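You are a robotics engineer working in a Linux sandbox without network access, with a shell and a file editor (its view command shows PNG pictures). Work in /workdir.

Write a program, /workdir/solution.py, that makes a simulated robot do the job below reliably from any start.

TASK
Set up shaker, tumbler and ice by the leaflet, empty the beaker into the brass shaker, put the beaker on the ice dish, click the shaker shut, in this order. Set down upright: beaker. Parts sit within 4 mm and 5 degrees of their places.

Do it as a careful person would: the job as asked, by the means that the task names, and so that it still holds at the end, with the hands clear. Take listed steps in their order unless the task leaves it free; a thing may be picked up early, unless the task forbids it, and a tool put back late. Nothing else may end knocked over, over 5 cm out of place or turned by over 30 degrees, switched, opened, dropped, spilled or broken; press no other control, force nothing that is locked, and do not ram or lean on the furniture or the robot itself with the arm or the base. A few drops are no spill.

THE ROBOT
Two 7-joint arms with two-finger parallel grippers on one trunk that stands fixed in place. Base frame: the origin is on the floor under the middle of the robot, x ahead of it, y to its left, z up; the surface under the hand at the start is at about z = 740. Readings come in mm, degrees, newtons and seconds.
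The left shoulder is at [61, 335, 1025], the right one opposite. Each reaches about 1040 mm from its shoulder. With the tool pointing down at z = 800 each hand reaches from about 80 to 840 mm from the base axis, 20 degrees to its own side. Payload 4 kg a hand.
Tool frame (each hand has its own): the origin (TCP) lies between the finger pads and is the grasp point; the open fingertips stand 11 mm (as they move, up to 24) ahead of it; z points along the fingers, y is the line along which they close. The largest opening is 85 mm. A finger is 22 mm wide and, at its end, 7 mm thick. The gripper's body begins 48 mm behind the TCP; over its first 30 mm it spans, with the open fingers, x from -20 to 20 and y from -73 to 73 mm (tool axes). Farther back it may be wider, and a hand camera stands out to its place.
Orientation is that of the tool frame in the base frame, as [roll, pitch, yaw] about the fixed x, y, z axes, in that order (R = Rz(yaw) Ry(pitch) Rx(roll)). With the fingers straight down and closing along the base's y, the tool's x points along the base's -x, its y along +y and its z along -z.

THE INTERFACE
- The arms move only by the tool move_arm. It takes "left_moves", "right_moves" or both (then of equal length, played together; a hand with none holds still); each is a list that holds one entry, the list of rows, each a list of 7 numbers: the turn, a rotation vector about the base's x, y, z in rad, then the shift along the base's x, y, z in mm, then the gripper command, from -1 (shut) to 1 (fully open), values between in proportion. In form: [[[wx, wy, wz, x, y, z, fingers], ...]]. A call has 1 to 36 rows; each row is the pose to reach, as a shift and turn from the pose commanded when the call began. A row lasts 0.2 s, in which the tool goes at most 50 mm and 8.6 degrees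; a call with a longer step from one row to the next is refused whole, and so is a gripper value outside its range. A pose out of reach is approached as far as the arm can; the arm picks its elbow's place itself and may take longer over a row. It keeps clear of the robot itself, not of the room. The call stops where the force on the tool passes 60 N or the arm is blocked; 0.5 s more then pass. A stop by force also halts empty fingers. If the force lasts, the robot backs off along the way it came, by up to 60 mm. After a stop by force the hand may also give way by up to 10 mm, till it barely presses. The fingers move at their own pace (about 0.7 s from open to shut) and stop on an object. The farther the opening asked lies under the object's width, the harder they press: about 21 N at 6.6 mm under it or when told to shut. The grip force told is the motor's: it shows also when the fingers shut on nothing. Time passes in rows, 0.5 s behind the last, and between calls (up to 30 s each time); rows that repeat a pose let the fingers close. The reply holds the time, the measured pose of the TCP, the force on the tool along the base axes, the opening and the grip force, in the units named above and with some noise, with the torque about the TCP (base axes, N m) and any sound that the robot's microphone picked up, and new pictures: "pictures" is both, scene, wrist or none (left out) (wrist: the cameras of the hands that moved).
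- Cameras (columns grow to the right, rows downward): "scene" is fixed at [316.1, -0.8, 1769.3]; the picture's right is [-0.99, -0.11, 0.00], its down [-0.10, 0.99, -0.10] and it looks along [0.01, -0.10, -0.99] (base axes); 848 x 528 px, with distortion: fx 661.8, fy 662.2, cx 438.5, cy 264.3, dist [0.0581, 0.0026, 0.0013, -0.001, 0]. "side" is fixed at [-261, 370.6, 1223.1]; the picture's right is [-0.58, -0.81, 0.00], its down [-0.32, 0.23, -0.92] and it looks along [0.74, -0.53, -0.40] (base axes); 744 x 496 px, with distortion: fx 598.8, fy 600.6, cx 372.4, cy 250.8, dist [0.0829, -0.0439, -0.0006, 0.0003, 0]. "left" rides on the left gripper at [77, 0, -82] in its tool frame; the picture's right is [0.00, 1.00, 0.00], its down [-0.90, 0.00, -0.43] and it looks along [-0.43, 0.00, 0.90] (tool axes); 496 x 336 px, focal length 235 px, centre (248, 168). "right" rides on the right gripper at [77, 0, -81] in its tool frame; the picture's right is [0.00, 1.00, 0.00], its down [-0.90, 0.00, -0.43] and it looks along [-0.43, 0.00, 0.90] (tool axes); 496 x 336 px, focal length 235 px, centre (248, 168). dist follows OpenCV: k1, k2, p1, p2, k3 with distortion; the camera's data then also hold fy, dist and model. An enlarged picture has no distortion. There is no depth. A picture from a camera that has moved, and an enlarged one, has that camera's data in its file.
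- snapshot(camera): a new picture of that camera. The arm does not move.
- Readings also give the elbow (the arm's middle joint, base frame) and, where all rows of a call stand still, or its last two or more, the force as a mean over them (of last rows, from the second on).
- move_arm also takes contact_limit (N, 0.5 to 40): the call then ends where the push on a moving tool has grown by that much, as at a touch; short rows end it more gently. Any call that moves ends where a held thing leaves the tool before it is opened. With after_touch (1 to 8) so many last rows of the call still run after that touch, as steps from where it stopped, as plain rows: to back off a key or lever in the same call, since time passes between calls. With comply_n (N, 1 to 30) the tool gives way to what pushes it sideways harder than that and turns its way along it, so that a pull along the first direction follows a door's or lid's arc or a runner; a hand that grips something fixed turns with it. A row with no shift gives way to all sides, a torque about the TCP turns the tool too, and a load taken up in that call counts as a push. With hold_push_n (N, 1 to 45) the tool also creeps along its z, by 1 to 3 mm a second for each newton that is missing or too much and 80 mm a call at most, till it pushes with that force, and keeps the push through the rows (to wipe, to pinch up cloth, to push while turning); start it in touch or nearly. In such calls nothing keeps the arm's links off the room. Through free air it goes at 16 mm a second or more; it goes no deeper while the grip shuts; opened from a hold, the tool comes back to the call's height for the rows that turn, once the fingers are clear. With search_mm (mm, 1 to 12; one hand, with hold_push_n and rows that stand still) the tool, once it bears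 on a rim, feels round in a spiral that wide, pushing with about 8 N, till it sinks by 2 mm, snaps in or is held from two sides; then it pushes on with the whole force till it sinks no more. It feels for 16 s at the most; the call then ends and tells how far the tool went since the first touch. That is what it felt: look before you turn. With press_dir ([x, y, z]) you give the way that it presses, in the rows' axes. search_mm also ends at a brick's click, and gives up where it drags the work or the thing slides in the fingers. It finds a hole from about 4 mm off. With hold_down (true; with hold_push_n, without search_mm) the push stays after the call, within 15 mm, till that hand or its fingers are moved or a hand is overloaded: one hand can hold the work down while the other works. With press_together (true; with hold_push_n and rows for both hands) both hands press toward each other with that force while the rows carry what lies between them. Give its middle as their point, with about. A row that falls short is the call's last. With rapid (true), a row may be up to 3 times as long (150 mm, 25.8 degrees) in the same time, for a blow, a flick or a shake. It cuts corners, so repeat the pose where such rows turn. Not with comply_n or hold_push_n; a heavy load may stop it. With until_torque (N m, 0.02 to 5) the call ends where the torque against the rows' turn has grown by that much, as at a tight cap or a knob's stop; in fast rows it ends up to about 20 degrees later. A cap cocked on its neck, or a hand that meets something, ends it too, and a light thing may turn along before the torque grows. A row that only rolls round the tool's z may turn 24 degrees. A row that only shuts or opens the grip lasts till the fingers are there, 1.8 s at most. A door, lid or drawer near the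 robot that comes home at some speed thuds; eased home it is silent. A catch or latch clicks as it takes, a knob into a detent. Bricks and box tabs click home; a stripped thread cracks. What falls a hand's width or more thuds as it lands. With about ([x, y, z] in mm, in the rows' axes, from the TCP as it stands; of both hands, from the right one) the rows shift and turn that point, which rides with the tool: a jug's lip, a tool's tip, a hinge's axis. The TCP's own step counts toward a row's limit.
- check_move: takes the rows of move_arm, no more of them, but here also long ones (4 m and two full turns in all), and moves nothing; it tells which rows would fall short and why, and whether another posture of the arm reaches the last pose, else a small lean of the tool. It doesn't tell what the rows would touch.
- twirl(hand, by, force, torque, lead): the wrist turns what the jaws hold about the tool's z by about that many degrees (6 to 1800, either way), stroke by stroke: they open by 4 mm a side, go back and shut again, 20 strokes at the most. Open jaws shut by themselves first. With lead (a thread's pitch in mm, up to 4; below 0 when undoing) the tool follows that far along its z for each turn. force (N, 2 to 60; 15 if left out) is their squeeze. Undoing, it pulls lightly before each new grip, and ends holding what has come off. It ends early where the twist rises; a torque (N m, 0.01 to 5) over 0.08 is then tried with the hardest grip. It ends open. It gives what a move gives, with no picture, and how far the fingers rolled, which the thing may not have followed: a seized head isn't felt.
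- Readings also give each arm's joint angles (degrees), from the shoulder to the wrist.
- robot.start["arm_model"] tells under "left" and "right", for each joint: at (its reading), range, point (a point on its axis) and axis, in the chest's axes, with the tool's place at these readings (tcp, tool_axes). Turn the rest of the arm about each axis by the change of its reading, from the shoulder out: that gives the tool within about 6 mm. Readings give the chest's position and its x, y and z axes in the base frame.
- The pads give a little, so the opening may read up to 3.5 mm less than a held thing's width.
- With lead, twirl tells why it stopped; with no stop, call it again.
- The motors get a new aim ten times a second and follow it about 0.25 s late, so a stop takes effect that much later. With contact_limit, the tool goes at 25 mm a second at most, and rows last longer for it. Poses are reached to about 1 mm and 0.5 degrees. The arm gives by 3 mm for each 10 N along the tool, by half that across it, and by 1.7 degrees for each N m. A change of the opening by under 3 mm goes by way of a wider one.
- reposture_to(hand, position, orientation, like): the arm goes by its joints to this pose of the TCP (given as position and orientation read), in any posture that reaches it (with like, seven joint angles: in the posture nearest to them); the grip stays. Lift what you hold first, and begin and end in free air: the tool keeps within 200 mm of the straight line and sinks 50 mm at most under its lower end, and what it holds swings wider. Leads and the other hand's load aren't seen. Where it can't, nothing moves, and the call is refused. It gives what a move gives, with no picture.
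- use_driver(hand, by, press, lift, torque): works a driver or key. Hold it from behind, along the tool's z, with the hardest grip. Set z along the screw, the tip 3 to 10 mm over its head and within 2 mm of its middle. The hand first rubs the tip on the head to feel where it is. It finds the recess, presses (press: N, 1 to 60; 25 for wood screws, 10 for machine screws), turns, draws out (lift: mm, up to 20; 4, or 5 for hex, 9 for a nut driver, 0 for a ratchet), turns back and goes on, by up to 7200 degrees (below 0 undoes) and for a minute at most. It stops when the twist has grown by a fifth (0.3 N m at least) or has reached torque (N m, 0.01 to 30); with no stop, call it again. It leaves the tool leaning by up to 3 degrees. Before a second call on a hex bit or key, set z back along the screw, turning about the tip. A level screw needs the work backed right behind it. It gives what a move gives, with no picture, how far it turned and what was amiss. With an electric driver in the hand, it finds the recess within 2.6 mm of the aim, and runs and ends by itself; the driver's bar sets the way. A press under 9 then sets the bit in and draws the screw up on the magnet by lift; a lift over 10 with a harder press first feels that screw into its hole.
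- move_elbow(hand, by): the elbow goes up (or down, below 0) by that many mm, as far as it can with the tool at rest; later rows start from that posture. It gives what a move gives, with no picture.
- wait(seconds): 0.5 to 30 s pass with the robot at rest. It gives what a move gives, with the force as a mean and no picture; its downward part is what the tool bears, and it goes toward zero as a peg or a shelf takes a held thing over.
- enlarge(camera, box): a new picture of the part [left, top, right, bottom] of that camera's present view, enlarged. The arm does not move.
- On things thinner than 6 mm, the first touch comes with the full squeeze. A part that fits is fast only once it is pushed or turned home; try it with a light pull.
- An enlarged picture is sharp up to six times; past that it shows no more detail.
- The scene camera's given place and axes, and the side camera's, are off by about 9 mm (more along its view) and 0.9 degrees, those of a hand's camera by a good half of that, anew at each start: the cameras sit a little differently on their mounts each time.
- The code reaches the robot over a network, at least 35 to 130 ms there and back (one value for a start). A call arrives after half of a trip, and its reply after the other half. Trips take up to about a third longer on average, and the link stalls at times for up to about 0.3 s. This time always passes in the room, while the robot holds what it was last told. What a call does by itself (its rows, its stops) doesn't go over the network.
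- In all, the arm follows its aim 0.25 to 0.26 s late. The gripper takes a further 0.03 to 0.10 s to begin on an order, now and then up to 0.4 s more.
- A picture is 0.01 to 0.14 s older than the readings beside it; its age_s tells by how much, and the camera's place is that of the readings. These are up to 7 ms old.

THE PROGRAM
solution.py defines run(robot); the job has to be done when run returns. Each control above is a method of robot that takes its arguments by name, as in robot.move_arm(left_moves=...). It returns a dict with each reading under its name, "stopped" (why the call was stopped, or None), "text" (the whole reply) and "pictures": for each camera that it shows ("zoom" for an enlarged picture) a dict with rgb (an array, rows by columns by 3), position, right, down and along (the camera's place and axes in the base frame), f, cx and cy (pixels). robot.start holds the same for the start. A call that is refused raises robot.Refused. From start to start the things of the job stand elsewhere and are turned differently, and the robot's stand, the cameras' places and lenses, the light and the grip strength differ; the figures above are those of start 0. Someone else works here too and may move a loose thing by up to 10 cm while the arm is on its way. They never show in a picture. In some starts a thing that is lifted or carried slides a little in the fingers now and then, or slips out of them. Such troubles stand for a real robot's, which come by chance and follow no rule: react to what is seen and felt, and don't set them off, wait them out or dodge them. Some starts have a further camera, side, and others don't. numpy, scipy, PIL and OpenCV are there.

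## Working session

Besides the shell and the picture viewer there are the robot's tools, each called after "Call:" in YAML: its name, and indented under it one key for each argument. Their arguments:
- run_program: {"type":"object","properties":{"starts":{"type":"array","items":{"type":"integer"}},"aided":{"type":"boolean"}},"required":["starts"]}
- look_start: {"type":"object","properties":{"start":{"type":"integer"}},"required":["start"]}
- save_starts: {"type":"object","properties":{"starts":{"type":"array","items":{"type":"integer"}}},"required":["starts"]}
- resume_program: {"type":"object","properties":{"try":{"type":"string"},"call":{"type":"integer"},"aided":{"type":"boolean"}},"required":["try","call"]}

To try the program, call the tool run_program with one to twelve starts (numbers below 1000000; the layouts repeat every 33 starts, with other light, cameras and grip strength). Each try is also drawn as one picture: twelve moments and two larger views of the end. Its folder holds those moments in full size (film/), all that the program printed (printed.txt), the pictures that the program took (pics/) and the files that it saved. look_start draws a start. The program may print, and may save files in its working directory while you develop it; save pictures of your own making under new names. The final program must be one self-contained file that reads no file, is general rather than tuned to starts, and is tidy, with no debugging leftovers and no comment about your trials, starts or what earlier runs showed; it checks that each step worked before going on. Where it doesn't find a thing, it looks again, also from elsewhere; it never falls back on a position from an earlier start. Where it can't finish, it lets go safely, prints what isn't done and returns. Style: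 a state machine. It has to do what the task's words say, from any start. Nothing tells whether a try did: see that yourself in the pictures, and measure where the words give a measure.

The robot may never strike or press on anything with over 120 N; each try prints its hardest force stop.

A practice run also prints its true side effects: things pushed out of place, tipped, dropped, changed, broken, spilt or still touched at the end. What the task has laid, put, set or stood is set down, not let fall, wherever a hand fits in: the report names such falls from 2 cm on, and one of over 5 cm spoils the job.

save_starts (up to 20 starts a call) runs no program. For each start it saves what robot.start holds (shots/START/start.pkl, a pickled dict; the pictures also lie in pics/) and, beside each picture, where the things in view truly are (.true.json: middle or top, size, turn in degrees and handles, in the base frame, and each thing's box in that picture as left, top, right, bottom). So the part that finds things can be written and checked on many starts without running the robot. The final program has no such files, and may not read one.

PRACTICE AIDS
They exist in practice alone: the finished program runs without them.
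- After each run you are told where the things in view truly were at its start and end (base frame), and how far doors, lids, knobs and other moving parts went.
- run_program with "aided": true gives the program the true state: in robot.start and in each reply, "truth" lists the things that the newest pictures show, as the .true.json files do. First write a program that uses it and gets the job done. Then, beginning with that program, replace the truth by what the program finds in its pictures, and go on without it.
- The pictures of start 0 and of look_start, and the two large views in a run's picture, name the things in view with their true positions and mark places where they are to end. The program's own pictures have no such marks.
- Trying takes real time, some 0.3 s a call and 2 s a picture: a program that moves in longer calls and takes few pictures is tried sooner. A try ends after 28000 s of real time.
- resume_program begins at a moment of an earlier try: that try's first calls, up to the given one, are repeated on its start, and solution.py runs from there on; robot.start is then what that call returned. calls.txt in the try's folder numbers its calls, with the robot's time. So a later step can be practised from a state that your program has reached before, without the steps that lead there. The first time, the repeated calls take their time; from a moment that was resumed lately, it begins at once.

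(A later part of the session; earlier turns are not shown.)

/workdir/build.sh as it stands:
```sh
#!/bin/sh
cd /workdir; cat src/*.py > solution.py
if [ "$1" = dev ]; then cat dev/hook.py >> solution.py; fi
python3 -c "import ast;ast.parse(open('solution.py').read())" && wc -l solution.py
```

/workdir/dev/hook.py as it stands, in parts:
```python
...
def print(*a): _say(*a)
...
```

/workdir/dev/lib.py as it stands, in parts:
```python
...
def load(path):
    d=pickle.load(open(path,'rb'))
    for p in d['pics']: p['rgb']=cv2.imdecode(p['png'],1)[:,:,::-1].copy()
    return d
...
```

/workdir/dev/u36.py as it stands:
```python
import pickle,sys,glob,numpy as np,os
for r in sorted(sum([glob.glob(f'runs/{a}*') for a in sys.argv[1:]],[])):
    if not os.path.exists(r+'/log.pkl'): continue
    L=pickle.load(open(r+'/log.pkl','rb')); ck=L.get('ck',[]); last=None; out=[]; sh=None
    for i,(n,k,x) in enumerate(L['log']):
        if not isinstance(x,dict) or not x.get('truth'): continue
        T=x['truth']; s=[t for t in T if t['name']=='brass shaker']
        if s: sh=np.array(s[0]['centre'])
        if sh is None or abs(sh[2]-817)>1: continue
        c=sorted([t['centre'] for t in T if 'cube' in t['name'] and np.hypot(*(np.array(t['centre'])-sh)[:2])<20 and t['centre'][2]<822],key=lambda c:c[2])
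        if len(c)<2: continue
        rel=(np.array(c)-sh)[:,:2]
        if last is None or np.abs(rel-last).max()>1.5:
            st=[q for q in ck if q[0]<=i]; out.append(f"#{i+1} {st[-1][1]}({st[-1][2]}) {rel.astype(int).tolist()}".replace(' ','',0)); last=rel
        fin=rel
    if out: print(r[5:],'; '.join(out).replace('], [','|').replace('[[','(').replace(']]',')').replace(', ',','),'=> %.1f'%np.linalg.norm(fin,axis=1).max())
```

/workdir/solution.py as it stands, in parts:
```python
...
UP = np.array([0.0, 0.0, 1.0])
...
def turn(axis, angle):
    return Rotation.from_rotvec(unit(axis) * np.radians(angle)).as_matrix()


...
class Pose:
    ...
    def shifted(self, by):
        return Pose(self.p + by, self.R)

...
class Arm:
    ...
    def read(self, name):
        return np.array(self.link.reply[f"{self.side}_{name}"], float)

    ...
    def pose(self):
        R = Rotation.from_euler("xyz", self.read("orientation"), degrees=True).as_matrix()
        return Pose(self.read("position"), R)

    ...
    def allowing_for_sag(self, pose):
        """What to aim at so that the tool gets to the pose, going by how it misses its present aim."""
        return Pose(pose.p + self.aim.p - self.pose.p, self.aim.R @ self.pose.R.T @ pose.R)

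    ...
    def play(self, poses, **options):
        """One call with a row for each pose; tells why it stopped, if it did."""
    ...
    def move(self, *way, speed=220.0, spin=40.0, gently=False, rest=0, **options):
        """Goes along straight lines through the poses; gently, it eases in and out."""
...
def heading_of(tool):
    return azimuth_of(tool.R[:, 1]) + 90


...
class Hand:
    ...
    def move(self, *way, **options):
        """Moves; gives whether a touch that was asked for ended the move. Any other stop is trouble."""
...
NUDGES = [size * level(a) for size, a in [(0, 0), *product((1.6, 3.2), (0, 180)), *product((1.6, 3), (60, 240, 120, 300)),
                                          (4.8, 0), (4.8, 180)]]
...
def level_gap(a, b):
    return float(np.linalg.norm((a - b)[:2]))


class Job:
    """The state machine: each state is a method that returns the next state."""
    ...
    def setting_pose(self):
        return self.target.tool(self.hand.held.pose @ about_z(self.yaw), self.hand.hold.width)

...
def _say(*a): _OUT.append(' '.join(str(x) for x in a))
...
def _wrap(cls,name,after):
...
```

```bash
cd /workdir && cat dev/res.py dev/hook.py; sed -n 275,295p src/70_job.py; python3 dev/u36.py 031 046 | cut -c1-260
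```

```text
"""res.py RUN            list checkpoints;  res.py RUN CALL STATE  build solution.py resuming there"""
import pickle,sys,os,base64
L=pickle.load(open(f'/workdir/runs/{sys.argv[1]}/log.pkl','rb'))
if len(sys.argv)==2: print(' '.join(f'{c}:{n}' + (f'({w})' if n=='approach' else '') for c,n,w,d in L['ck']))
else:
    c,n,w,d=[k for k in L['ck'] if k[0]==int(sys.argv[2]) and k[1]==sys.argv[3]][0]
    os.system('/workdir/build.sh dev')
    open('/workdir/solution.py','a').write(f'\nRESUME=({(sys.argv[5] if len(sys.argv)>5 else n)!r},{base64.b64encode(d)!r},{c},{sys.argv[4] if len(sys.argv)>4 else {}})\n')


# ======== dev hook
import pickle, time, traceback
np.set_printoptions(precision=1, suppress=True, linewidth=200)
_KIND={'brass shaker':'shaker','low tumbler':'tumbler','big ice cube':'cube','beaker':'beaker','ice dish':'dish','strainer insert':'strainer','domed shaker lid':'lid','shaker cap':'cap','slate stand':'stand','leaflet':'leaflet','shaker board':'board'}
_LOG=[]; _OUT=[]; _J=[None]; _TRUTH=[]
def _say(*a): _OUT.append(' '.join(str(x) for x in a))
class _Rec:
    def __init__(s,robot): s._r=robot; s.start=robot.start; s.Refused=robot.Refused
    def __getattr__(s,name):
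        if name.startswith('__'): raise AttributeError(name)
        def f(**k):
            try: rep=getattr(s._r,name)(**k)
            except s.Refused as e:
                _LOG.append((name,k,str(e))); _say('   REFUSED',name,e); raise
            _LOG.append((name,k,{**rep,'pictures':{c:{a:b for a,b in p.items() if a!='rgb'} for c,p in (rep.get('pictures') or {}).items()}}))
            if rep.get('truth'): _TRUTH[:]=rep['truth']
            h=[l for l in rep.get('text','').splitlines() if 'heard' in l]
            st=rep.get('stopped')
            if name=='move_elbow': _say(f'   #{len(_LOG)} elbow',[r for n,_,r in _LOG[:-1] if isinstance(r,dict) and k['hand']+'_elbow' in r][-1][k['hand']+'_elbow'],rep[k['hand']+'_elbow'],rep['text'][:0])
            if name=='reposture_to': _say('   reposture',k['hand'])
            if name=='check_move' and 'every row is in reach' not in rep['text']: _say('   check:',rep['text'][:150].replace('\n',' '))
            if h or (st and 'as much as was asked' not in st):
                side='left' if 'left_moves' in k else 'right'
                _say(f'   #{len(_LOG)}',(st or '')[:150].replace('the force on the tool changed by as much as was asked; the commanded pose now lies on the row','TOUCH')[:90],h,np.array(rep[side+'_position']),np.array(rep[side+'_wrist_force']),rep[side+'_grip_width'])
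            return rep
        return f
def _err(kind,pose):
    c=pose(SHAPES[kind].middle); T=[t for t in _TRUTH if _KIND.get(t['name'])==kind]
    if not T: return f'{c} t{pose.tilt:.0f}'
    t=min(T,key=lambda t:np.linalg.norm(c-t['centre']))
    return f"err{c-t['centre']} t{pose.tilt:.0f}/{t['tilt']}"+(f" y{wrap(pose.yaw-t['yaw'],90):.0f}" if kind=='cube' else '')
def _wrap(cls,name,after):
    old=getattr(cls,name)
    def new(self,*a,**k):
        if cls is Job: _J[0]=self
        before=getattr(self,'held',None); r=None
        try:
            r=old(self,*a,**k); return r
        finally:
            try: after(self,r,before,*a)
            except Exception as e: _say('hook',name,repr(e))
    new.__name__=name; setattr(cls,name,new)
def _t(j): return f"[{j.link.reply.get('clock',0):.0f}s #{len(_LOG)}]"
def _stock(j,r,b):
    _say(_t(j),'stock',' | '.join(f'{n} {t.score:.2f} {t.centre.round()} t{t.pose.tilt:.0f}' for n,t in j.scene.things.items() if n not in j.placed and n not in('board','unseen','wall','stand')))
_wrap(Job,'take_stock',_stock)
_wrap(Job,'examine_ice',lambda j,r,b:_say(_t(j),'ice',[(round(float(j.scene[n].score),2),_err('cube',j.scene[n].pose)) for n in CUBES]))
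def _choose(j,r,b):
    if r==j.approach:
        p=j.scene[j.name].pose@j.grip; _say(_t(j),'choose',j.name,j.hand.arm.side,'grip',j.grip.p,f'head {heading_of(p):.0f} lean {angle_between(p.axis,-UP):.0f}')
for _n in ('choose','make_room','choose_for_dish','set_upright'): _wrap(Job,_n,_choose)
_wrap(Hand,'calibrate',lambda h,r,b,*a:_say('calib',h.arm.side,h.mount.p,np.degrees(rotvec(h.mount.R)),r and r.p,r and round(r.yaw,2)))
_wrap(Hand,'recognise',lambda h,r,b,t,o:_say(f'  #{len(_LOG)} hover',f'{r.score:.2f}','moved',r.pose.p-t.pose.p,_err(t.kind,r.pose)))
_wrap(Hand,'look_at_held',lambda h,r,b:_say(f'  #{len(_LOG)} held {h.held.score:.2f} w{h.arm.width}','prior',_err(b.kind,h.arm.pose@b.pose),'fit',_err(b.kind,h.arm.pose@h.held.pose)))
_wrap(Hand,'ways_to_pour',lambda h,r,b,*a:_say('  pour',len(r),np.array(r[:1])))
_wrap(Hand,'look_past_held',lambda h,r,b,t,s:_say(f'     base {t.kind} {r.score:.2f}',r.pose.p-t.pose.p,_err(t.kind,r.pose)))
_wrap(Hand,'is_over',lambda h,r,b,t:_say('     over dish',r))
_wrap(Job,'let_down',lambda j,r,b:_say(f'  #{len(_LOG)} down',j.hand.arm.pose.p-j.setting_pose().p,f'head {heading_of(j.hand.arm.pose):.0f} miss {j.misses}',j.hand.arm.read('wrist_force')))
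_FITS=[]; _BEST=[0]; _fp=fit_pose
def fit_pose(*a,**k):
    r=_fp(*a,**k); _FITS[:]=_FITS[-40:]+[r]
    if isinstance(a[0],CubeFromAbove): _BEST[0]=max(_BEST[0],r[1])
    return r
def _rel(j):
    bs=[t for t in _TRUTH if _KIND.get(t['name'])==j.step.base]
    if not bs: return ''
    return [(*(np.array(t['centre'])-[*bs[0]['centre'][:2],0]).astype(int).tolist(),t['tilt']%90) for t in _TRUTH if t['name']=='big ice cube' and level_gap(np.array(t['centre']),np.array(bs[0]['centre']))<20]
def _ice(j,r,b):
    t=j.scene.things.get(j.name)
    _say(_t(j),' ice check',t and t.pose.p-j.target.pose.p,f'rim {_FITS[-1][1]:.2f} best {_BEST[0]:.2f}','true',_rel(j))
_wrap(Job,'check_ice',_ice)
def _check(j,r,b):
    _BEST[0]=0
    if j.target.entered: return
    wd='dish' in (j.step.kind,j.step.base) and _WD[0]; _WD[0]=False
    (flat,s),(free,s2)=_FITS[-23:-21] if wd else _FITS[-2:]; k=kind_of(j.name)
    if wd: d=best_fit(_FITS[-21:]); _say(f'     dish {d[1]:.2f}',_err('dish',d[0]),'rel',(flat.p-d[0].p)[:2])
    _say(_t(j),f' check {s:.2f} off',flat.p-j.target.pose.p,_err(k,flat),f'free {s2:.2f}',_err(k,free))
_wrap(Job,'check',_check)
_WD=[False]
_wrap(Job,'measure_dish',lambda j,r,b,*a:_WD.__setitem__(0,True))
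import io,zlib,base64
_CK=[]
class _P(pickle.Pickler):
    def persistent_id(s,o):
        if isinstance(o,_Rec): return 'robot'
        if isinstance(o,type) and globals().get(o.__name__) is o: return 'c:'+o.__name__
        if isinstance(o,Step) and o in STEPS: return 's:%d'%STEPS.index(o)
        for k,v in SHAPES.items():
            if o is v: return 'h:'+k
        if isinstance(o,np.ndarray) and o.size>20000: return 'z:'+repr((o.shape,str(o.dtype)))
def _loads(data,robot):
    class U(pickle.Unpickler):
        def persistent_load(s,i):
            return robot if i=='robot' else globals()[i[2:]] if i[0]=='c' else STEPS[int(i[2:])] if i[0]=='s' else SHAPES[i[2:]] if i[0]=='h' else np.zeros(*eval(i[2:]))
    return U(io.BytesIO(zlib.decompress(data))).load()
def _state(name):
    old=getattr(Job,name)
    def new(j):
        v,j.views=j.views,[]; f=io.BytesIO()
        try: _P(f).dump(j); _CK.append((len(_LOG),name,j.name,zlib.compress(f.getvalue())))
        finally: j.views=v
        return old(j)
    new.__name__=name; setattr(Job,name,new)
for _n in ('choose','approach','grasp','pour','carry','let_down','release','check','recover','look_again','finish','set_upright'): _state(_n)
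def _stage(j):
    h=j.hand; arm=h.arm; lean,height,dx,dy=j.stage
    P=[Pose(j.origin.p+[dx,dy,height],tool_axes(a,lean)) for a in range(0,360,15)]
    c=effort(arm,P)+np.where(h.body.gaps(P,j.scene.others()).min(1)>23,0,np.inf); _say('stage cost',c.min())
    h.travel(P[int(c.argmin())]); arm.set_fingers(85); arm.set_fingers(0)
    _say('staged',[(t['name'],t['centre'],t['tilt']) for t in (arm.link.call('snapshot',camera='scene').get('truth') or []) if _KIND.get(t['name'])==kind_of(j.name)])
    raise Trouble('staged drop')
Job.staged=_stage
RESUME=None
_print=print
def print(*a): _say(*a)
def run(robot):
    t0=time.time()
    try:
        if RESUME:
            j=_loads(base64.b64decode(RESUME[1]),_Rec(robot)); j.link.reply={**j.link.reply,**robot.start}
            _LOG.extend([('x',{},{})]*RESUME[2])
            if 'wall' not in j.scene.things: j.set_stand(j.scene['stand'].pose); j.scene.things.pop('unseen')
            for k,v in RESUME[3].items(): setattr(j,k,v)
            Job.survey=lambda s:getattr(s,RESUME[0]); j.run()
        else: Job(_Rec(robot)).run()
    except Exception: _say(traceback.format_exc())
    open('log.txt','w').write('\n'.join(_OUT)+'\n')
    pickle.dump({'start':{k:v for k,v in robot.start.items()},'log':_LOG,'ck':_CK},open('log.pkl','wb'))
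    import resource
    _print('\n'.join(l[:70] for l in _OUT if l.startswith(('Trouble','Not','The','Traceback')))[-300:], f'real {time.time()-t0:.0f} mem {resource.getrusage(0).ru_maxrss>>10}')
        if place is None:
            return self.make_room
        if self.choose_grip([name], Target(place)):
            return self.approach
        laid = [Thing(name, Pose(place.p, tilted(HALF_WAY_TILTS[name], a))) for a in range(0, 360, 45)]
        laid = [Thing(name, grounded(thing, self.scene.others()).shifted(3 * UP)) for thing in laid]
        laid.sort(key=lambda thing: min((way[0] for hand in (self.left, self.right)
                                         for way in hand.ways_to_take(name, thing, [Target(place)])), default=np.inf))
        return self.approach if any(self.choose_grip([name], Target(thing.pose)) for thing in laid) else self.make_room

    def make_room(self):
        """Sets aside the loose thing that is nearest to the step's thing or to its target; failing that, the thing itself."""
        own = next(name for name in self.loose() if kind_of(name) == self.step.kind)
        crowded = np.vstack([pose(SHAPES[self.step.kind].skin()) for pose in (self.scene[own].pose, self.target.pose)])
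        gaps = {name: self.scene[name].distance(crowded).min() for name in self.loose("leaflet", "dish", own)}
        self.setting_aside = True
        for name in sorted((name for name in gaps if gaps[name] < 50), key=gaps.get) + [own]:
            pose = self.scene[name].pose
            place = self.scene.free_place(name, pose)
            if place and (place.gap(pose)[0] > 10 or pose.tilt > 6) and self.choose_grip([name], Target(place)):
                return self.approach
031_start108 #238 release(cube 2) (1,0|-1,-1) => 2.0
031_start113 #190 release(cube 3) (0,-5|-2,0); #200 check(cube 3) (0,-7|0,-8); #201 check(cube 3) (0,-1|0,-1) => 1.0
031_start114 #188 release(cube 2) (-1,1|0,1); #307 let_down(lid) (-1,-1|0,1) => 1.4
031_start117 #188 release(cube 2) (2,1|0,0); #301 let_down(lid) (2,4|0,2) => 4.5
031_start118 #188 release(cube 3) (0,2|0,0); #303 let_down(lid) (-1,4|-4,4) => 6.4
031_start119 #189 release(cube 2) (2,1|1,-1) => 2.2
031_start120 #188 release(cube 3) (1,2|1,0); #198 check(cube 3) (0,1|0,-2); #199 check(cube 3) (-1,2|-1,0) => 2.2
046_start308 #237 release(cube 3) (0,0|-1,0) => 1.4
046_start314 #203 release(cube 2) (0,0|-6,0); #213 check(cube 2) (8,0|9,0); #214 check(cube 2) (-1,0|0,0) => 1.0
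046_start319 #224 release(cube 3) (-4,-4|0,1); #234 check(cube 3) (-2,-7|0,-9); #235 check(cube 3) (-3,3|0,1) => 3.6
046_start320 #184 release(cube 3) (0,0|0,1) => 1.4
046_start323 #183 release(cube 1) (0,2|0,0) => 1.0
046_start327 #186 release(cube 2) (-1,-2|-1,1) => 2.2
046_start332 #193 release(cube 2) (-1,2|1,1); #203 check(cube 2) (1,0|2,-1) => 1.4
```

View /workdir/start0/pics/000_scene.png

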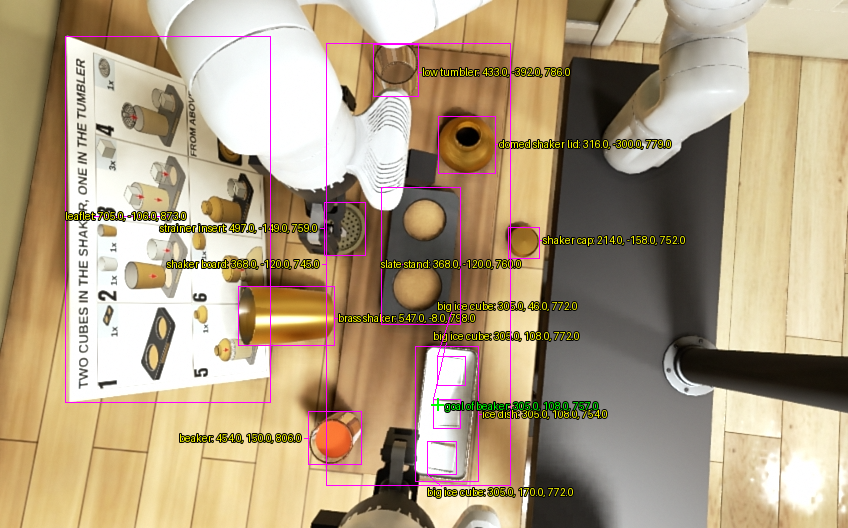

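```bash
cd /workdir && python3 dev/res.py 047_start314 | tr ' ' '\n' | tail -22 | tr '\n' ' '; tail -32 runs/047_start314/log.txt
```

```text
331:choose 331:approach(lid) 336:grasp 340:carry 343:recover 343:look_again 361:choose 361:approach(lid) 364:grasp 368:carry 373:let_down 378:release 380:check 388:choose 388:approach(cap) 391:grasp 395:carry 400:let_down 405:release 407:check 413:choose 413:finish   #319 held 0.68 w15.9 prior err[-0.4 -1.5  0.2] t0/0 fit err[-0.1 -1.5 -0.5] t1/0
     base shaker 0.52 [-0.   0.1 -0. ] err[ 0.   0.  -0.5] t0/0
  #323 down [-0.3 -0.3 -0.1] head 60 miss 0 [0.1 0.4 1. ]
[480s #331]  check 0.73 off [-0.3  0.1  0. ] err[ 0.7 -0.9 -0.2] t0/0 free 0.73 err[ 0.7 -0.9 -0. ] t0/0
Done: the strainer in the shaker
[480s #331] choose lid right grip [ 0.  0. 62.] head -0 lean 7
   reposture right
  #336 hover 0.49 moved [-0.6  0.5  0. ] err[-0.6 -1.1 -0.7] t7/7
  #341 held 0.62 w40.0 prior err[-0.4  0.6 -0.5] t7/7 fit err[ 0.1 -0.3  1.5] t7/7
   #343 stopped in row 8 (right hand): the held thing left the tool; the commanded pose is now the [] [ 514.7 -462.2  996.8] [0.  3.6 1.5] 0.0
Trouble: the lid slipped out of the fingers
[513s #361] stock leaflet 0.56 [726.  -1. 806.] t0 | cap 0.63 [ 320. -420.  752.] t0 | lid 0.60 [ 514. -495.  769.] t0
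[513s #361] choose lid right grip [ 0.  0. 62.] head 0 lean 0
  #364 hover 0.53 moved [-0.6 -0.1  0. ] err[-0.6 -0.9  0. ] t0/0
  #369 held 0.64 w39.6 prior err[-0.2 -0.2 -0.1] t0/0 fit err[ 0.8 -1.4  1.5] t1/0
  #372 held 0.60 w39.6 prior err[ 1.1 -1.4  1.4] t0/1 fit err[ 0.4 -1.4 -0.2] t1/1
     base shaker 0.56 [ 0.2 -0.6  0. ] err[ 0.2 -0.6 -0.5] t0/0
  #376 down [-1.1  0.6  2.2] head 0 miss 0 [ 1.2 -0.2 -0.5]
   #377 stopped in row 13 (right hand): TOUCH's line, as far along as  ['heard: snap'] [468.4 -71.1 929.9] [-0.6 -0.9  1.3] 39.6
   reposture right
[557s #388]  check 0.57 off [-0.3  0.5  0. ] err[-0.2 -1.1 -0.2] t0/0 free 0.59 err[-0.2 -1.2  0.3] t0/0
Done: the lid clicked on
[557s #388] choose cap right grip [ 0.  0. 32.] head -0 lean 0
  #391 hover 0.72 moved [-0.9 -0.2  0. ] err[-0.2 -0.7 -0.2] t0/0
  #396 held 0.74 w46.4 prior err[-1.  -0.2 -0.3] t0/0 fit err[-0.6 -1.1 -0.7] t0/0
  #399 held 0.76 w46.4 prior err[ 0.6 -0.9 -0.2] t0/0 fit err[ 0.7 -1.2  0.1] t0/0
     base lid 0.55 [-0.3 -0.2  0. ] err[-0.5 -1.3 -0.2] t0/0
  #403 down [ 0.2 -0.7  1.7] head -0 miss 0 [-0.8 -0.4  0.7]
   #404 stopped in row 11 (right hand): TOUCH's line, as far along as  ['heard: snap'] [470.7 -71.5 939.3] [ 0.3 -0.3  0.8] 46.4
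[595s #413]  check 0.70 off [ 0.2 -0.   0. ] err[-0.3 -1.3 -0.3] t0/0 free 0.73 err[-0.4 -1.4  0.6] t1/0
Done: the cap clicked on
The job is done.

Beaker goal follows the dish (centre of its floor). Truth 'yaw' of a tilted shaker is not its axis azimuth. Shaker inside is dark grey.
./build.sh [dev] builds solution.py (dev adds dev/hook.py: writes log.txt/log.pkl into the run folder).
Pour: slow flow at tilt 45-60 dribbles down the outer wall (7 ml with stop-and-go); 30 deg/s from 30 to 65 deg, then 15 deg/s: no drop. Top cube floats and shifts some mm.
```

```bash
cd /workdir && python3 dev/res.py 047_start314 373 let_down && cat >> solution.py <<'EOF'

def _show(j,tag):
    arm=j.hand.arm
    T=_TRUTH
    g=lambda n:[(t['centre'],t['tilt']) for t in T if n in t['name'] and abs(t['centre'][1]+71)<20]
    _say(tag,j.link.reply['clock'],arm.pose.p,arm.read('wrist_force'),arm.read('moment')*10,'sh',g('brass'),'cubes',[c[0] for c in g('cube')],'str',g('strainer'),'lid',g('lid'))
def _exp(j):
    hand,arm,target=j.hand,j.hand.arm,j.target
    place=j.setting_pose()
    place=place.shifted(turn(UP,heading_of(place))@(NUDGES[0]-[0.7,0,0]))
    _say('place',place.p)
    for h in (22,13):
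        hand.move(arm.allowing_for_sag(place).shifted(h*UP),speed=20,spin=10,contact_limit=2.5); _show(j,h)
    aim=arm.allowing_for_sag(place)
    for h in range(12,1,-1):
        arm.play([aim.shifted(h*UP)]*3); _show(j,h)
    for k in range(3):
        arm.play([arm.aim]*5); _show(j,'still')
    return None
Job.let_down=_exp
EOF
```

```text
2401 solution.py
```

Call:
resume_program:
  try: "047_start314"
  call: 373
  aided: true

```text
start 314: the program ran to its end; ended at 755 s after 165 calls; force stops 0; side effects: spilled 141 ml or g; something was spilt; picture: runs/048_start314/film.png
truly, at the start (base frame, mm): brass shaker middle [548.0, 72.0, 809.0], turned -78.0 degrees; low tumbler middle [589.0, -284.0, 783.0], turned 107.0 degrees; big ice cube middle [404.0, 172.0, 776.0], turned -3.0 degrees; big ice cube middle [408.0, 82.0, 768.0], turned 2.0 degrees; big ice cube middle [405.0, 45.0, 768.0], turned 1.0 degrees; beaker middle [568.0, 251.0, 796.0], turned -96.0 degrees; ice dish middle [425.0, 214.0, 754.0], turned -82.0 degrees; strainer insert middle [585.0, -169.0, 761.0], turned 82.0 degrees; domed shaker lid middle [515.0, -486.0, 774.0], turned -172.0 degrees; shaker cap middle [319.0, -419.0, 752.0], turned -5.0 degrees; slate stand middle [468.0, -120.0, 760.0], turned -90.0 degrees; shaker board middle [468.0, -120.0, 745.0], turned -90.0 degrees
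truly, at the end (base frame, mm): brass shaker middle [548.0, -75.0, 799.0], turned -97.0 degrees; low tumbler middle [469.0, -175.0, 794.0], turned 90.0 degrees; big ice cube middle [566.0, -75.0, 781.0], turned 167.0 degrees; big ice cube middle [468.0, -174.0, 784.0], turned -1.0 degrees; big ice cube middle [610.0, -80.0, 773.0], turned -77.0 degrees; beaker middle [427.0, 190.0, 810.0], turned -104.0 degrees; ice dish middle [426.0, 190.0, 754.0], turned -82.0 degrees; strainer insert middle [612.0, -169.0, 754.0], turned 102.0 degrees; domed shaker lid middle [633.0, -78.0, 770.0], turned -27.0 degrees; shaker cap middle [319.0, -419.0, 752.0], turned -5.0 degrees
Trouble: the lid slipped out of the fingers
Trouble: the lid has fallen over
Trouble: the lid has fallen over
Trouble: the lid has fallen over
Trouble: the lid has fallen over
Trouble: the lid has fallen over
Trouble: the lid has fallen over
Not done: the lid clicked on; the cap clicked on real 447 mem 335
```

```bash
cd /workdir && cut -c1-260 runs/048_start314/log.txt | head -50; head -5 runs/048_start314/calls.txt; sed -n 368,378p runs/048_start314/calls.txt | cut -c1-200
```

```text
place [468.2 -71.4 929.2]
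Trouble: the lid slipped out of the fingers
[552s #394] stock leaflet 0.56 [726.  -1. 806.] t0 | cap 0.63 [ 320. -420.  752.] t0
[584s #444] stock leaflet 0.56 [726.  -1. 806.] t0 | cap 0.63 [ 320. -420.  752.] t0 | lid 0.42 [634. -78. 770.] t118
Trouble: the lid has fallen over
[629s #464] stock leaflet 0.56 [726.  -1. 806.] t0 | cap 0.63 [ 320. -420.  752.] t0 | lid 0.42 [633. -78. 771.] t118
Trouble: the lid has fallen over
[660s #482] stock leaflet 0.56 [726.  -1. 806.] t0 | cap 0.63 [ 320. -420.  752.] t0 | lid 0.42 [634. -78. 771.] t118
Trouble: the lid has fallen over
[689s #500] stock leaflet 0.56 [726.  -1. 806.] t0 | cap 0.63 [ 320. -420.  752.] t0 | lid 0.42 [634. -78. 769.] t118
Trouble: the lid has fallen over
[718s #518] stock leaflet 0.56 [726.  -1. 806.] t0 | cap 0.63 [ 320. -420.  752.] t0 | lid 0.43 [634. -78. 771.] t118
Trouble: the lid has fallen over
[746s #536] stock leaflet 0.56 [726.  -1. 806.] t0 | cap 0.63 [ 320. -420.  752.] t0 | lid 0.43 [633. -78. 771.] t118
Trouble: the lid has fallen over
Not done: the lid clicked on; the cap clicked on
1 1.0 s check_move
2 2.3 s move_arm
3 10.4 s reposture_to
4 10.5 s check_move
5 11.5 s move_arm
368 524.5 s move_arm
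369 524.5 s enlarge
370 525.2 s check_move
371 528.8 s move_arm
372 528.9 s enlarge
373 529.3 s enlarge
374 537.0 s move_arm
375 537.2 s check_move
376 541.4 s move_arm
377 541.7 s check_move
378 545.3 s move_arm
```

View /workdir/runs/048_start314/film.png

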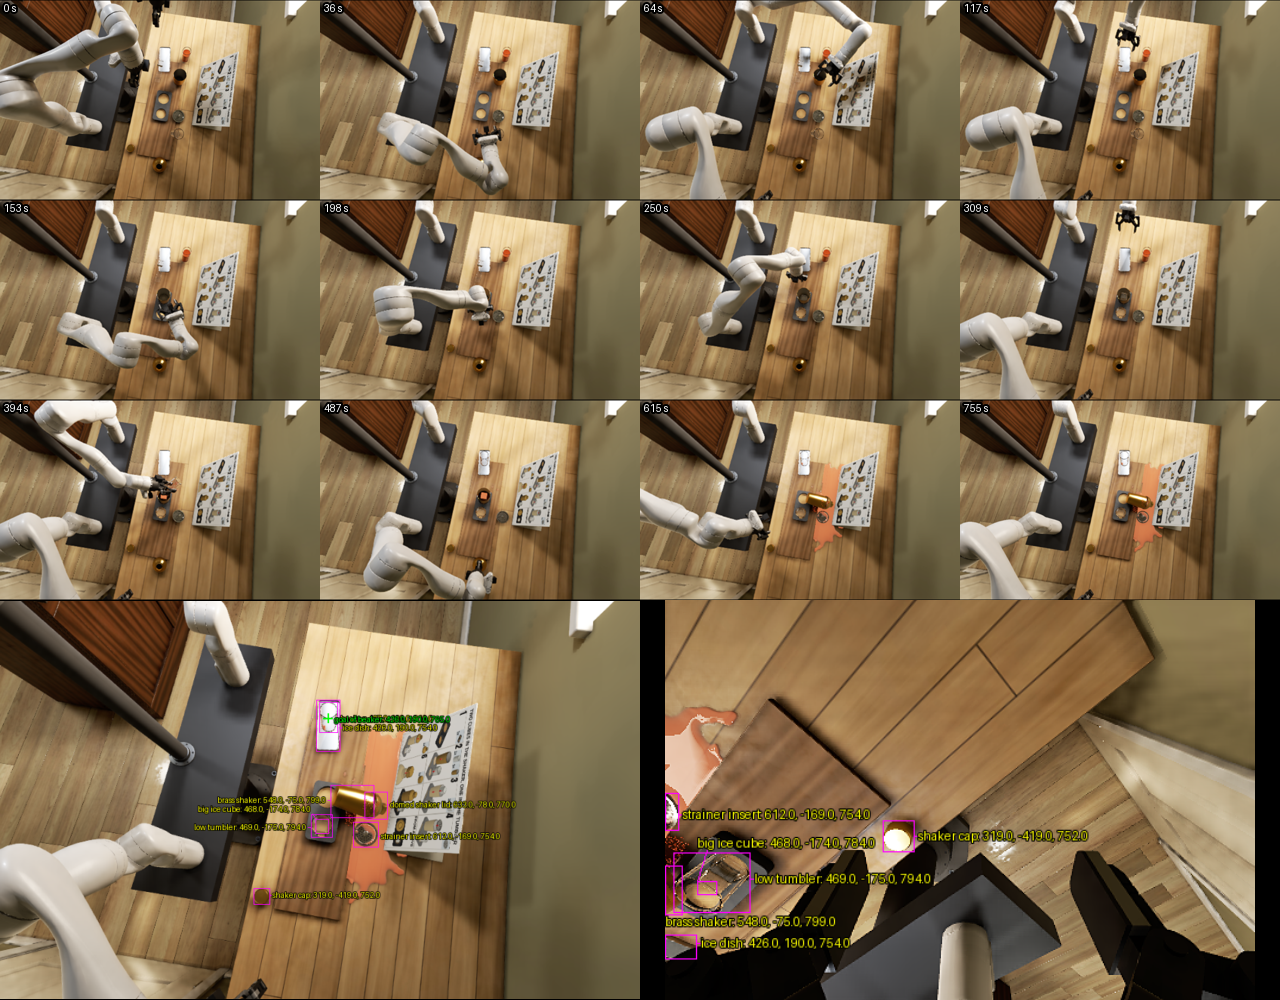

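```bash
cd /workdir && python3 - <<'EOF'
import pickle
L=pickle.load(open('/workdir/runs/048_start314/log.pkl','rb'))
s=L['start']; print(s.get('clock'),s.get('right_position'),s.get('right_grip_width'), [k for k in s])
for t in s.get('truth',[]): print(t['name'],t['centre'],t['tilt'])
for i in range(373,380):
    n,k,x=L['log'][i]
    print(i+1,n,x.get('clock'),x.get('right_position'),x.get('right_grip_width'),x.get('right_wrist_force'),str(x.get('stopped'))[:100],[l for l in x['text'].splitlines() if 'heard' in l],[(t['name'][:8],t['centre'],t['tilt']) for t in x.get('truth',[]) if 'shaker' in t['name']])
    if n=='move_arm': print([ [round(a,1) for a in r] for r in k['right_moves'][0]][-1], len(k['right_moves'][0]))
EOF
sed -n 340,373p runs/048_start314/calls.txt | tr '\n' ';'; echo; sed -n 340,373p runs/047_start314/calls.txt | tr '\n' ';'; ls runs/048_start314/film runs/048_start314/pics | head -40
```

```text
529.3 [435.4, 185.0, 1030.3] 0.0 ['stopped', 'text', 'clock', 'left_position', 'left_orientation', 'left_wrist_force', 'left_moment', 'left_grip_width', 'left_grasp_force', 'left_joint angles', 'left_elbow', 'right_position', 'right_orientation', 'right_wrist_force', 'right_moment', 'right_grip_width', 'right_grasp_force', 'right_joint angles', 'right_elbow', 'chest position', 'chest axes', '2.88 times; it has an f, cx and cy of its own', 'truth', 'pictures', 'arm_model']
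brass shaker [548.0, -75.0, 799.0] 105
low tumbler [469.0, -175.0, 794.0] 0
big ice cube [566.0, -75.0, 781.0] 110
big ice cube [468.0, -174.0, 784.0] 90
big ice cube [610.0, -80.0, 773.0] 82
beaker [427.0, 190.0, 810.0] 0
ice dish [426.0, 190.0, 754.0] 0
strainer insert [612.0, -169.0, 754.0] 2
domed shaker lid [633.0, -78.0, 770.0] 118
shaker cap [319.0, -419.0, 752.0] 0
slate stand [468.0, -120.0, 760.0] 0
shaker board [468.0, -120.0, 745.0] 0
leaflet [781.0, -4.0, 873.0] 0
374 move_arm 537.0 [453.9, 49.2, 988.5] 0.0 [-0.3, -0.3, 0.5] None [] [('brass sh', [548.0, -75.0, 799.0], 105), ('domed sh', [633.0, -78.0, 770.0], 118), ('shaker c', [319.0, -419.0, 752.0], 0), ('shaker b', [468.0, -120.0, 745.0], 0)]
[0.1, 0.0, 0.0, 17.4, -135.8, -41.9, -1.0] 36
375 check_move None None None None None [] [('brass sh', [548.0, -75.0, 799.0], 105), ('domed sh', [633.0, -78.0, 770.0], 118), ('shaker c', [319.0, -419.0, 752.0], 0), ('shaker b', [468.0, -120.0, 745.0], 0)]
376 move_arm 541.4 [373.6, -614.7, 1045.0] 85.1 [0.2, -0.3, 0.6] None [] [('brass sh', [548.0, -75.0, 799.0], 105), ('domed sh', [633.0, -78.0, 770.0], 118), ('shaker c', [319.0, -419.0, 752.0], 0)]
[0.1, -0.0, -0.7, -78.9, -664.4, 56.5, 1.0] 18
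377 check_move None None None None None [] [('brass sh', [548.0, -75.0, 799.0], 105), ('domed sh', [633.0, -78.0, 770.0], 118), ('shaker c', [319.0, -419.0, 752.0], 0)]
378 move_arm 545.3 [373.7, -614.5, 1045.2] 85.1 [-0.2, -0.8, -0.4] None [] [('brass sh', [548.0, -75.0, 799.0], 105), ('domed sh', [633.0, -78.0, 770.0], 118), ('shaker c', [319.0, -419.0, 752.0], 0), ('shaker b', [468.0, -120.0, 745.0], 0)]
340 493.1 s move_arm;341 493.2 s enlarge;342 493.9 s check_move;343 498.1 s move_arm;344 498.3 s check_move;345 501.5 s move_arm;346 501.5 s enlarge;347 501.6 s enlarge;348 501.6 s enlarge;349 501.7 s enlarge;350 501.9 s check_move;351 504.7 s move_arm;352 504.7 s enlarge;353 504.8 s enlarge;354 504.8 s enlarge;355 504.9 s enlarge;356 505.1 s check_move;357 509.5 s move_arm;358 509.5 s enlarge;359 509.6 s enlarge;360 509.6 s enlarge;361 509.6 s enlarge;362 515.7 s check_move;363 518.9 s move_arm;364 518.9 s enlarge;365 520.5 s move_arm;366 521.6 s move_arm;367 522.9 s move_arm;368 524.5 s move_arm;369 524.5 s enlarge;370 525.2 s check_move;371 528.8 s move_arm;372 528.9 s enlarge;373 529.3 s enlarge;
340 499.2 s move_arm;341 499.2 s enlarge;342 499.9 s check_move;343 501.9 s move_arm;344 502.2 s check_move;345 505.4 s move_arm;346 505.4 s enlarge;347 505.5 s enlarge;348 505.5 s enlarge;349 505.6 s enlarge;350 505.8 s check_move;351 508.7 s move_arm;352 508.7 s enlarge;353 508.8 s enlarge;354 508.8 s enlarge;355 508.9 s enlarge;356 509.1 s check_move;357 512.6 s move_arm;358 512.6 s enlarge;359 512.7 s enlarge;360 512.8 s enlarge;361 512.8 s enlarge;362 518.8 s check_move;363 521.2 s move_arm;364 521.2 s enlarge;365 522.0 s move_arm;366 524.9 s move_arm;367 526.0 s move_arm;368 527.6 s move_arm;369 527.6 s enlarge;370 528.3 s check_move;371 532.5 s move_arm;372 532.6 s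 enlarge;373 533.0 s enlarge;runs/048_start314/film:
00_0s.png
01_36s.png
02_64s.png
03_117s.png
04_153s.png
05_198s.png
06_250s.png
07_309s.png
08_394s.png
09_487s.png
10_615s.png
11_755s.png

runs/048_start314/pics:
411_zoom.json
411_zoom.png
418_zoom.json
418_zoom.png
419_zoom.json
419_zoom.png
420_zoom.json
420_zoom.png
421_zoom.json
421_zoom.png
424_zoom.json
424_zoom.png
425_zoom.json
425_zoom.png
426_zoom.json
426_zoom.png
427_zoom.json
427_zoom.png
430_zoom.json
430_zoom.png
431_zoom.json
431_zoom.png
432_zoom.json
432_zoom.png
433_zoom.jsonTraceback (most recent call last):
  File "<stdin>", line 8, in <module>
KeyError: 'right_moves'
```

```bash
cd /workdir && for r in 031_start118 031_start117 032_start144 047_start356; do echo $r; grep -c Trouble runs/$r/log.txt; python3 dev/res.py $r | tr ' ' '\n' | tail -16 | tr '\n' ' '; echo; grep -A8 "choose lid" runs/$r/log.txt | cut -c1-170; done
```

```text
031_start118
0
288:choose 288:approach(lid) 291:grasp 295:carry 300:let_down 305:release 307:check 313:choose 313:approach(cap) 316:grasp 320:carry 325:let_down 330:release 332:check 340:choose 340:finish 
[418s #288] choose lid right grip [ 3.5 -0.9 63.5] head -15 lean 8
  #291 hover 0.55 moved [-0.7  0.3  0. ] err[-0.4 -0.3 -1.3] t7/7
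  #296 held 0.60 w39.5 prior err[-0.1 -0.4 -1.9] t7/7 fit err[ 0.6 -0.9  0.5] t6/7
  #299 held 0.64 w39.2 prior err[ 1.4 -0.8  5.6] t0/1 fit err[ 0.3 -1.   0.1] t2/1
     base shaker 0.45 [-0.1  0.7  0. ] err[-0.4 -0.5 -0.5] t0/0
  #303 down [-0.3  0.   2.7] head -15 miss 0 [ 0.4 -0.7  0.7]
   #304 stopped in row 16 (right hand): TOUCH's line, as far along as  ['heard: snap'] [470.7 -21.5 934.3] [-0.7 -0.7  1.1] 39.2
[454s #313]  check 0.55 off [ 0.6 -0.2  0. ] err[ 1.1 -0.7 -0.2] t0/0 free 0.63 err[ 0.9 -0.9  1.4] t1/0
Done: the lid clicked on
031_start117
0
286:choose 286:approach(lid) 289:grasp 293:carry 298:let_down 303:release 305:check 311:choose 311:approach(cap) 316:grasp 320:carry 325:let_down 330:release 332:check 338:choose 338:finish 
[403s #286] choose lid right grip [ 0.  0. 62.] head 75 lean 0
  #289 hover 0.57 moved [ 0.4 -0.9  0. ] err[ 0.7 -0.9 -0. ] t0/0
  #294 held 0.66 w40.0 prior err[ 0.1 -1.5 -0.3] t0/0 fit err[ 1.  -0.9  0.9] t1/0
  #297 held 0.60 w40.0 prior err[ 0.7 -0.3  1. ] t0/1 fit err[ 1.  -0.3  1.1] t0/1
     base shaker 0.55 [ 1.5 -1.   0. ] err[ 1.7 -1.5 -0.5] t0/0
  #301 down [-0.7  0.1  3.5] head 75 miss 0 [0.  0.9 1.8]
   #302 stopped in row 15 (right hand): TOUCH's line, as far along as  ['heard: snap'] [416.7 -28.  927.9] [0.  0.3 1.6] 40.0
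[439s #311]  check 0.57 off [-1.3 -0.4  0. ] err[ 0.4 -0.9 -0.2] t0/0 free 0.62 err[ 0.3 -1.1  1. ] t0/0
Done: the lid clicked on
032_start144
0
328:choose 328:approach(lid) 331:grasp 335:carry 340:let_down 345:release 347:check 355:choose 355:approach(cap) 358:grasp 362:carry 367:let_down 372:release 374:check 380:choose 380:finish 
[466s #328] choose lid right grip [ 3.5 -0.9 63.5] head -15 lean 8
  #331 hover 0.55 moved [-0.3  0.5  0. ] err[ 0.2  0.4 -1.6] t8/7
  #336 held 0.60 w39.4 prior err[ 0.2  0.2 -1.3] t8/7 fit err[0.7 0.2 0.6] t7/7
  #339 held 0.59 w39.4 prior err[ 1.  -0.   0.4] t0/1 fit err[ 0.7 -0.4  0.4] t0/1
     base shaker 0.43 [-0.3 -0.8  0. ] err[ 0.5 -0.3 -0.5] t0/0
  #343 down [-0.6 -0.   2.1] head -15 miss 0 [-0.2 -0.4  0.1]
   #344 stopped in row 13 (right hand): TOUCH's line, as far along as  ['heard: snap'] [ 419.5 -123.5  929.8] [ 0.3 -0.8  1.5] 39.4
   reposture right
[514s #355]  check 0.53 off [ 0.9 -0.1  0. ] err[ 1.4 -0.4 -0.2] t0/0 free 0.62 err[ 1.1 -0.7  1.6] t1/0
047_start356
0
299:choose 299:approach(lid) 302:grasp 306:carry 311:let_down 316:release 318:check 324:choose 324:approach(cap) 327:grasp 331:carry 336:let_down 341:release 343:check 349:choose 349:finish 
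[462s #299] choose lid right grip [ 3.6  0.  63.5] head 0 lean 7
  #302 hover 0.58 moved [-0.3  0.3  0. ] err[-0.5  1.1 -0.8] t8/8
  #307 held 0.63 w39.7 prior err[-0.9 -0.   0.2] t8/8 fit err[-0.1  0.9  1. ] t7/8
  #310 held 0.62 w39.7 prior err[-0.4  0.6  0.5] t0/1 fit err[-0.4  0.7  1.2] t0/1
     base shaker 0.49 [-0.4 -0.2  0. ] err[ 0.1  0.6 -0.5] t0/0
  #314 down [-1.   0.3  3.4] head -15 miss 0 [ 1.6  0.1 -0.2]
   #315 stopped in row 15 (right hand): TOUCH's line, as far along as  ['heard: snap'] [371.2  76.8 931.3] [ 0.7 -0.2  0.6] 39.7
[497s #324]  check 0.58 off [ 0.1 -0.5  0. ] err[ 0.2  0.1 -0.2] t0/0 free 0.62 err[0.  0.1 1. ] t1/0
Done: the lid clicked on
```

```bash
cd /workdir && cat > dev/x1.py <<'EOF'

def _show(j,tag):
    arm=j.hand.arm
    T=_TRUTH; s=[t for t in T if 'brass' in t['name']]; o=np.array(j.target.pose.p.round())*[1,1,0]
    g=lambda n:[(*(np.array(t['centre'])-o).astype(int).tolist(),t['tilt']%90) for t in T if n in t['name'] and level_gap(np.array(t['centre']),o)<20]
    _say(tag,j.link.reply['clock'],arm.pose.p-o,arm.read('wrist_force'),'sh',*g('brass'),'cubes',*[c[:2] for c in g('cube')],'str',*g('strainer'),'lid',*g('lid'))
def _exp(j):
    hand,arm,target=j.hand,j.hand.arm,j.target
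    place=j.setting_pose()
    place=place.shifted(turn(UP,heading_of(place))@(NUDGES[0]-[0.7,0,0]))
    _say('place',place.p)
    for h in (22,13):
        hand.move(arm.allowing_for_sag(place).shifted(h*UP),speed=20,spin=10,contact_limit=2.5); _show(j,h)
    aim=arm.allowing_for_sag(place)
    for h in range(12,1,-1):
        arm.play([aim.shifted(h*UP)]*3); _show(j,h)
    for k in range(3):
        arm.play([arm.aim]*5); _show(j,'still')
    return None
Job.let_down=_exp
EOF
python3 dev/res.py 047_start356 311 let_down && cat dev/x1.py >> solution.py
```

```text
2401 solution.py
```

Call:
resume_program:
  try: "047_start356"
  call: 311
  aided: true

```text
start 356: the program ran to its end; ended at 499 s after 16 calls; force stops 0; side effects: cobbler lid is still touched; picture: runs/049_start356/film.png
truly, at the start (base frame, mm): brass shaker middle [518.0, 187.0, 799.0], turned 82.0 degrees; low tumbler middle [493.0, -10.0, 782.0], turned -94.0 degrees; big ice cube middle [304.0, 320.0, 776.0], turned -3.0 degrees; big ice cube middle [304.0, 258.0, 776.0], turned 5.0 degrees; big ice cube middle [344.0, 222.0, 772.0], turned 10.0 degrees; beaker middle [459.0, 327.0, 806.0], turned 151.0 degrees; ice dish middle [332.0, 271.0, 754.0], turned -89.0 degrees; strainer insert middle [412.0, -309.0, 761.0], turned -112.0 degrees; domed shaker lid middle [230.0, -120.0, 775.0], turned -178.0 degrees; shaker cap middle [504.0, -134.0, 752.0], turned 12.0 degrees; slate stand middle [368.0, 30.0, 760.0], turned -90.0 degrees; shaker board middle [368.0, 30.0, 745.0], turned -90.0 degrees
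truly, at the end (base frame, mm): brass shaker middle [368.0, 79.0, 817.0], turned 83.0 degrees; low tumbler middle [368.0, -23.0, 794.0], turned -115.0 degrees; big ice cube middle [366.0, 79.0, 781.0], turned 0.0 degrees; big ice cube middle [368.0, -21.0, 784.0], turned 0.0 degrees; big ice cube middle [365.0, 78.0, 818.0], turned 0.0 degrees; beaker middle [332.0, 270.0, 810.0], turned 151.0 degrees; ice dish middle [332.0, 271.0, 754.0], turned -89.0 degrees; strainer insert middle [367.0, 79.0, 882.0], turned -103.0 degrees; domed shaker lid middle [367.0, 79.0, 898.0], turned 168.0 degrees; shaker cap middle [504.0, -134.0, 752.0], turned 12.0 degrees; slate stand middle [368.0, 30.0, 760.0], turned -90.0 degrees; shaker board middle [368.0, 30.0, 745.0], turned -90.0 degrees; leaflet middle [721.0, 40.0, 873.0], turned -81.0 degrees
 real 60 mem 84
```

```bash
cd /workdir && cut -c1-200 $(ls -d runs/* | tail -1)/log.txt | head -30
```

```text
place [371.   76.7 929.6]
22 480.9 [  2.5  -2.5 951.5] [ 0.6 -0.4 -1.3] sh (1, 1, 817, 0) cubes (1, 2) (0, 1) str (1, 0, 882, 0) lid (-2, -1, 913, 1)
13 482.1 [  3.   -2.  942.6] [-0.5  0.7 -0.2] sh (1, 1, 817, 0) cubes (1, 2) (0, 1) str (1, 0, 882, 0) lid (-1, -1, 904, 1)
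12 483.2 [  3.9  -2.2 941.2] [ 0.5  0.1 -0.5] sh (1, 1, 817, 0) cubes (1, 2) (0, 1) str (1, 0, 882, 0) lid (0, -1, 903, 1)
11 484.4 [  4.2  -1.8 940. ] [ 1.2  1.9 -1. ] sh (1, 0, 817, 0) cubes (1, 2) (0, 1) str (1, 0, 882, 0) lid (0, 0, 902, 1)
10 485.5 [  3.3  -1.9 939.1] [ 1.3  0.3 -0.8] sh (1, 0, 817, 0) cubes (1, 2) (0, 1) str (0, 0, 882, 0) lid (-1, 0, 901, 1)
9 486.7 [  3.7  -2.4 938. ] [ 0.7  1.6 -0.5] sh (0, 0, 817, 1) cubes (-2, 0) (-3, -1) str (0, -1, 882, 1) lid (-1, -1, 900, 1)
8 487.8 [  3.4  -2.  937.6] [ 1.5  1.2 -0.5] sh (0, 0, 817, 1) cubes (-2, 0) (-3, -1) str (0, -1, 882, 1) lid (-1, -1, 899, 1)
7 489.0 [  2.6  -1.8 936.7] [0.8 0.4 0.1] sh (0, 0, 818, 1) cubes (-2, 0) (-3, -1) str (-1, -1, 882, 1) lid (-2, 0, 898, 1)
6 490.1 [  2.9  -1.7 936.5] [1.6 1.1 2.3] sh (0, 0, 817, 1) cubes (-2, 0) (-3, -1) str (-1, -1, 882, 1) lid (-1, 0, 898, 1)
5 491.3 [  3.2  -2.4 936.3] [2.1 0.8 3.8] sh (0, 0, 817, 1) cubes (-2, 0) (-3, -1) str (-1, -1, 882, 1) lid (-1, -1, 898, 1)
4 492.4 [  3.2  -2.5 936.3] [0.8 1.2 4.2] sh (0, 0, 817, 1) cubes (-2, 0) (-3, -1) str (-1, -1, 882, 1) lid (-1, -1, 898, 1)
3 493.6 [  3.   -2.  936.3] [2.2 0.2 6.3] sh (0, 0, 817, 1) cubes (-2, 0) (-3, -1) str (-1, -1, 882, 1) lid (-1, 0, 898, 1)
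2 494.8 [  3.   -1.4 936. ] [1.5 0.  7.5] sh (0, 0, 817, 0) cubes (-2, 0) (-3, -1) str (-1, 0, 882, 0) lid (-1, 0, 898, 1)
still 496.3 [  3.   -1.3 936. ] [1.1 0.5 7.9] sh (0, 0, 817, 0) cubes (-2, 0) (-3, -1) str (-1, 0, 882, 0) lid (-1, 0, 898, 1)
still 497.9 [  3.   -1.3 936. ] [1.5 0.5 7.4] sh (0, 0, 817, 0) cubes (-2, 0) (-3, -1) str (-1, 0, 882, 0) lid (-1, 0, 898, 1)
still 499.4 [  2.9  -1.3 936. ] [ 1.6 -0.3  7.1] sh (0, 0, 817, 0) cubes (-2, 0) (-3, -1) str (-1, 0, 882, 0) lid (-1, 0, 898, 1)
```

```bash
cd /workdir && cat > dev/x2.py <<'EOF'

def _show(j,tag):
    arm=j.hand.arm
    T=_TRUTH; o=np.array(j.scene['shaker'].pose.p.round())*[1,1,0]
    g=lambda n:[(*(np.array(t['centre'])-o).astype(int).tolist(),t['tilt']%90) for t in T if n in t['name'] and level_gap(np.array(t['centre']),o)<20]
    _say('>>',tag,j.link.reply['clock'],arm.pose.p-o,arm.read('wrist_force'),'sh',*g('brass'),'cubes',*[c[:2] for c in g('cube')],'str',*g('strainer'),'lid',*g('lid'))
_old=Job.let_down
def _exp(j):
    if j.name!='lid': return _old(j)
    hand,arm,target=j.hand,j.hand.arm,j.target
    place=j.setting_pose()
    place=place.shifted(turn(UP,heading_of(place))@(NUDGES[0]-[0.7,0,0])+j.off)
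    for h,s in ((22,25),(13,15),(j.h,6)):
        t=hand.move(arm.allowing_for_sag(place).shifted(h*UP),speed=s,spin=10,contact_limit=2.5); _show(j,(h,t,round(arm.pose.p[2]-place.p[2],1)))
        if t: break
    j.seated=True
    return j.release
Job.let_down=_exp
for _n in ('release','check','push_home','press'):
    _wrap(Job,_n,(lambda n:lambda j,r,b:_show(j,n))(_n))
EOF
python3 dev/res.py 047_start356 311 let_down "{'off':[0,0,0],'h':7.5}" && cat dev/x2.py >> solution.py
```

```text
2401 solution.py
```

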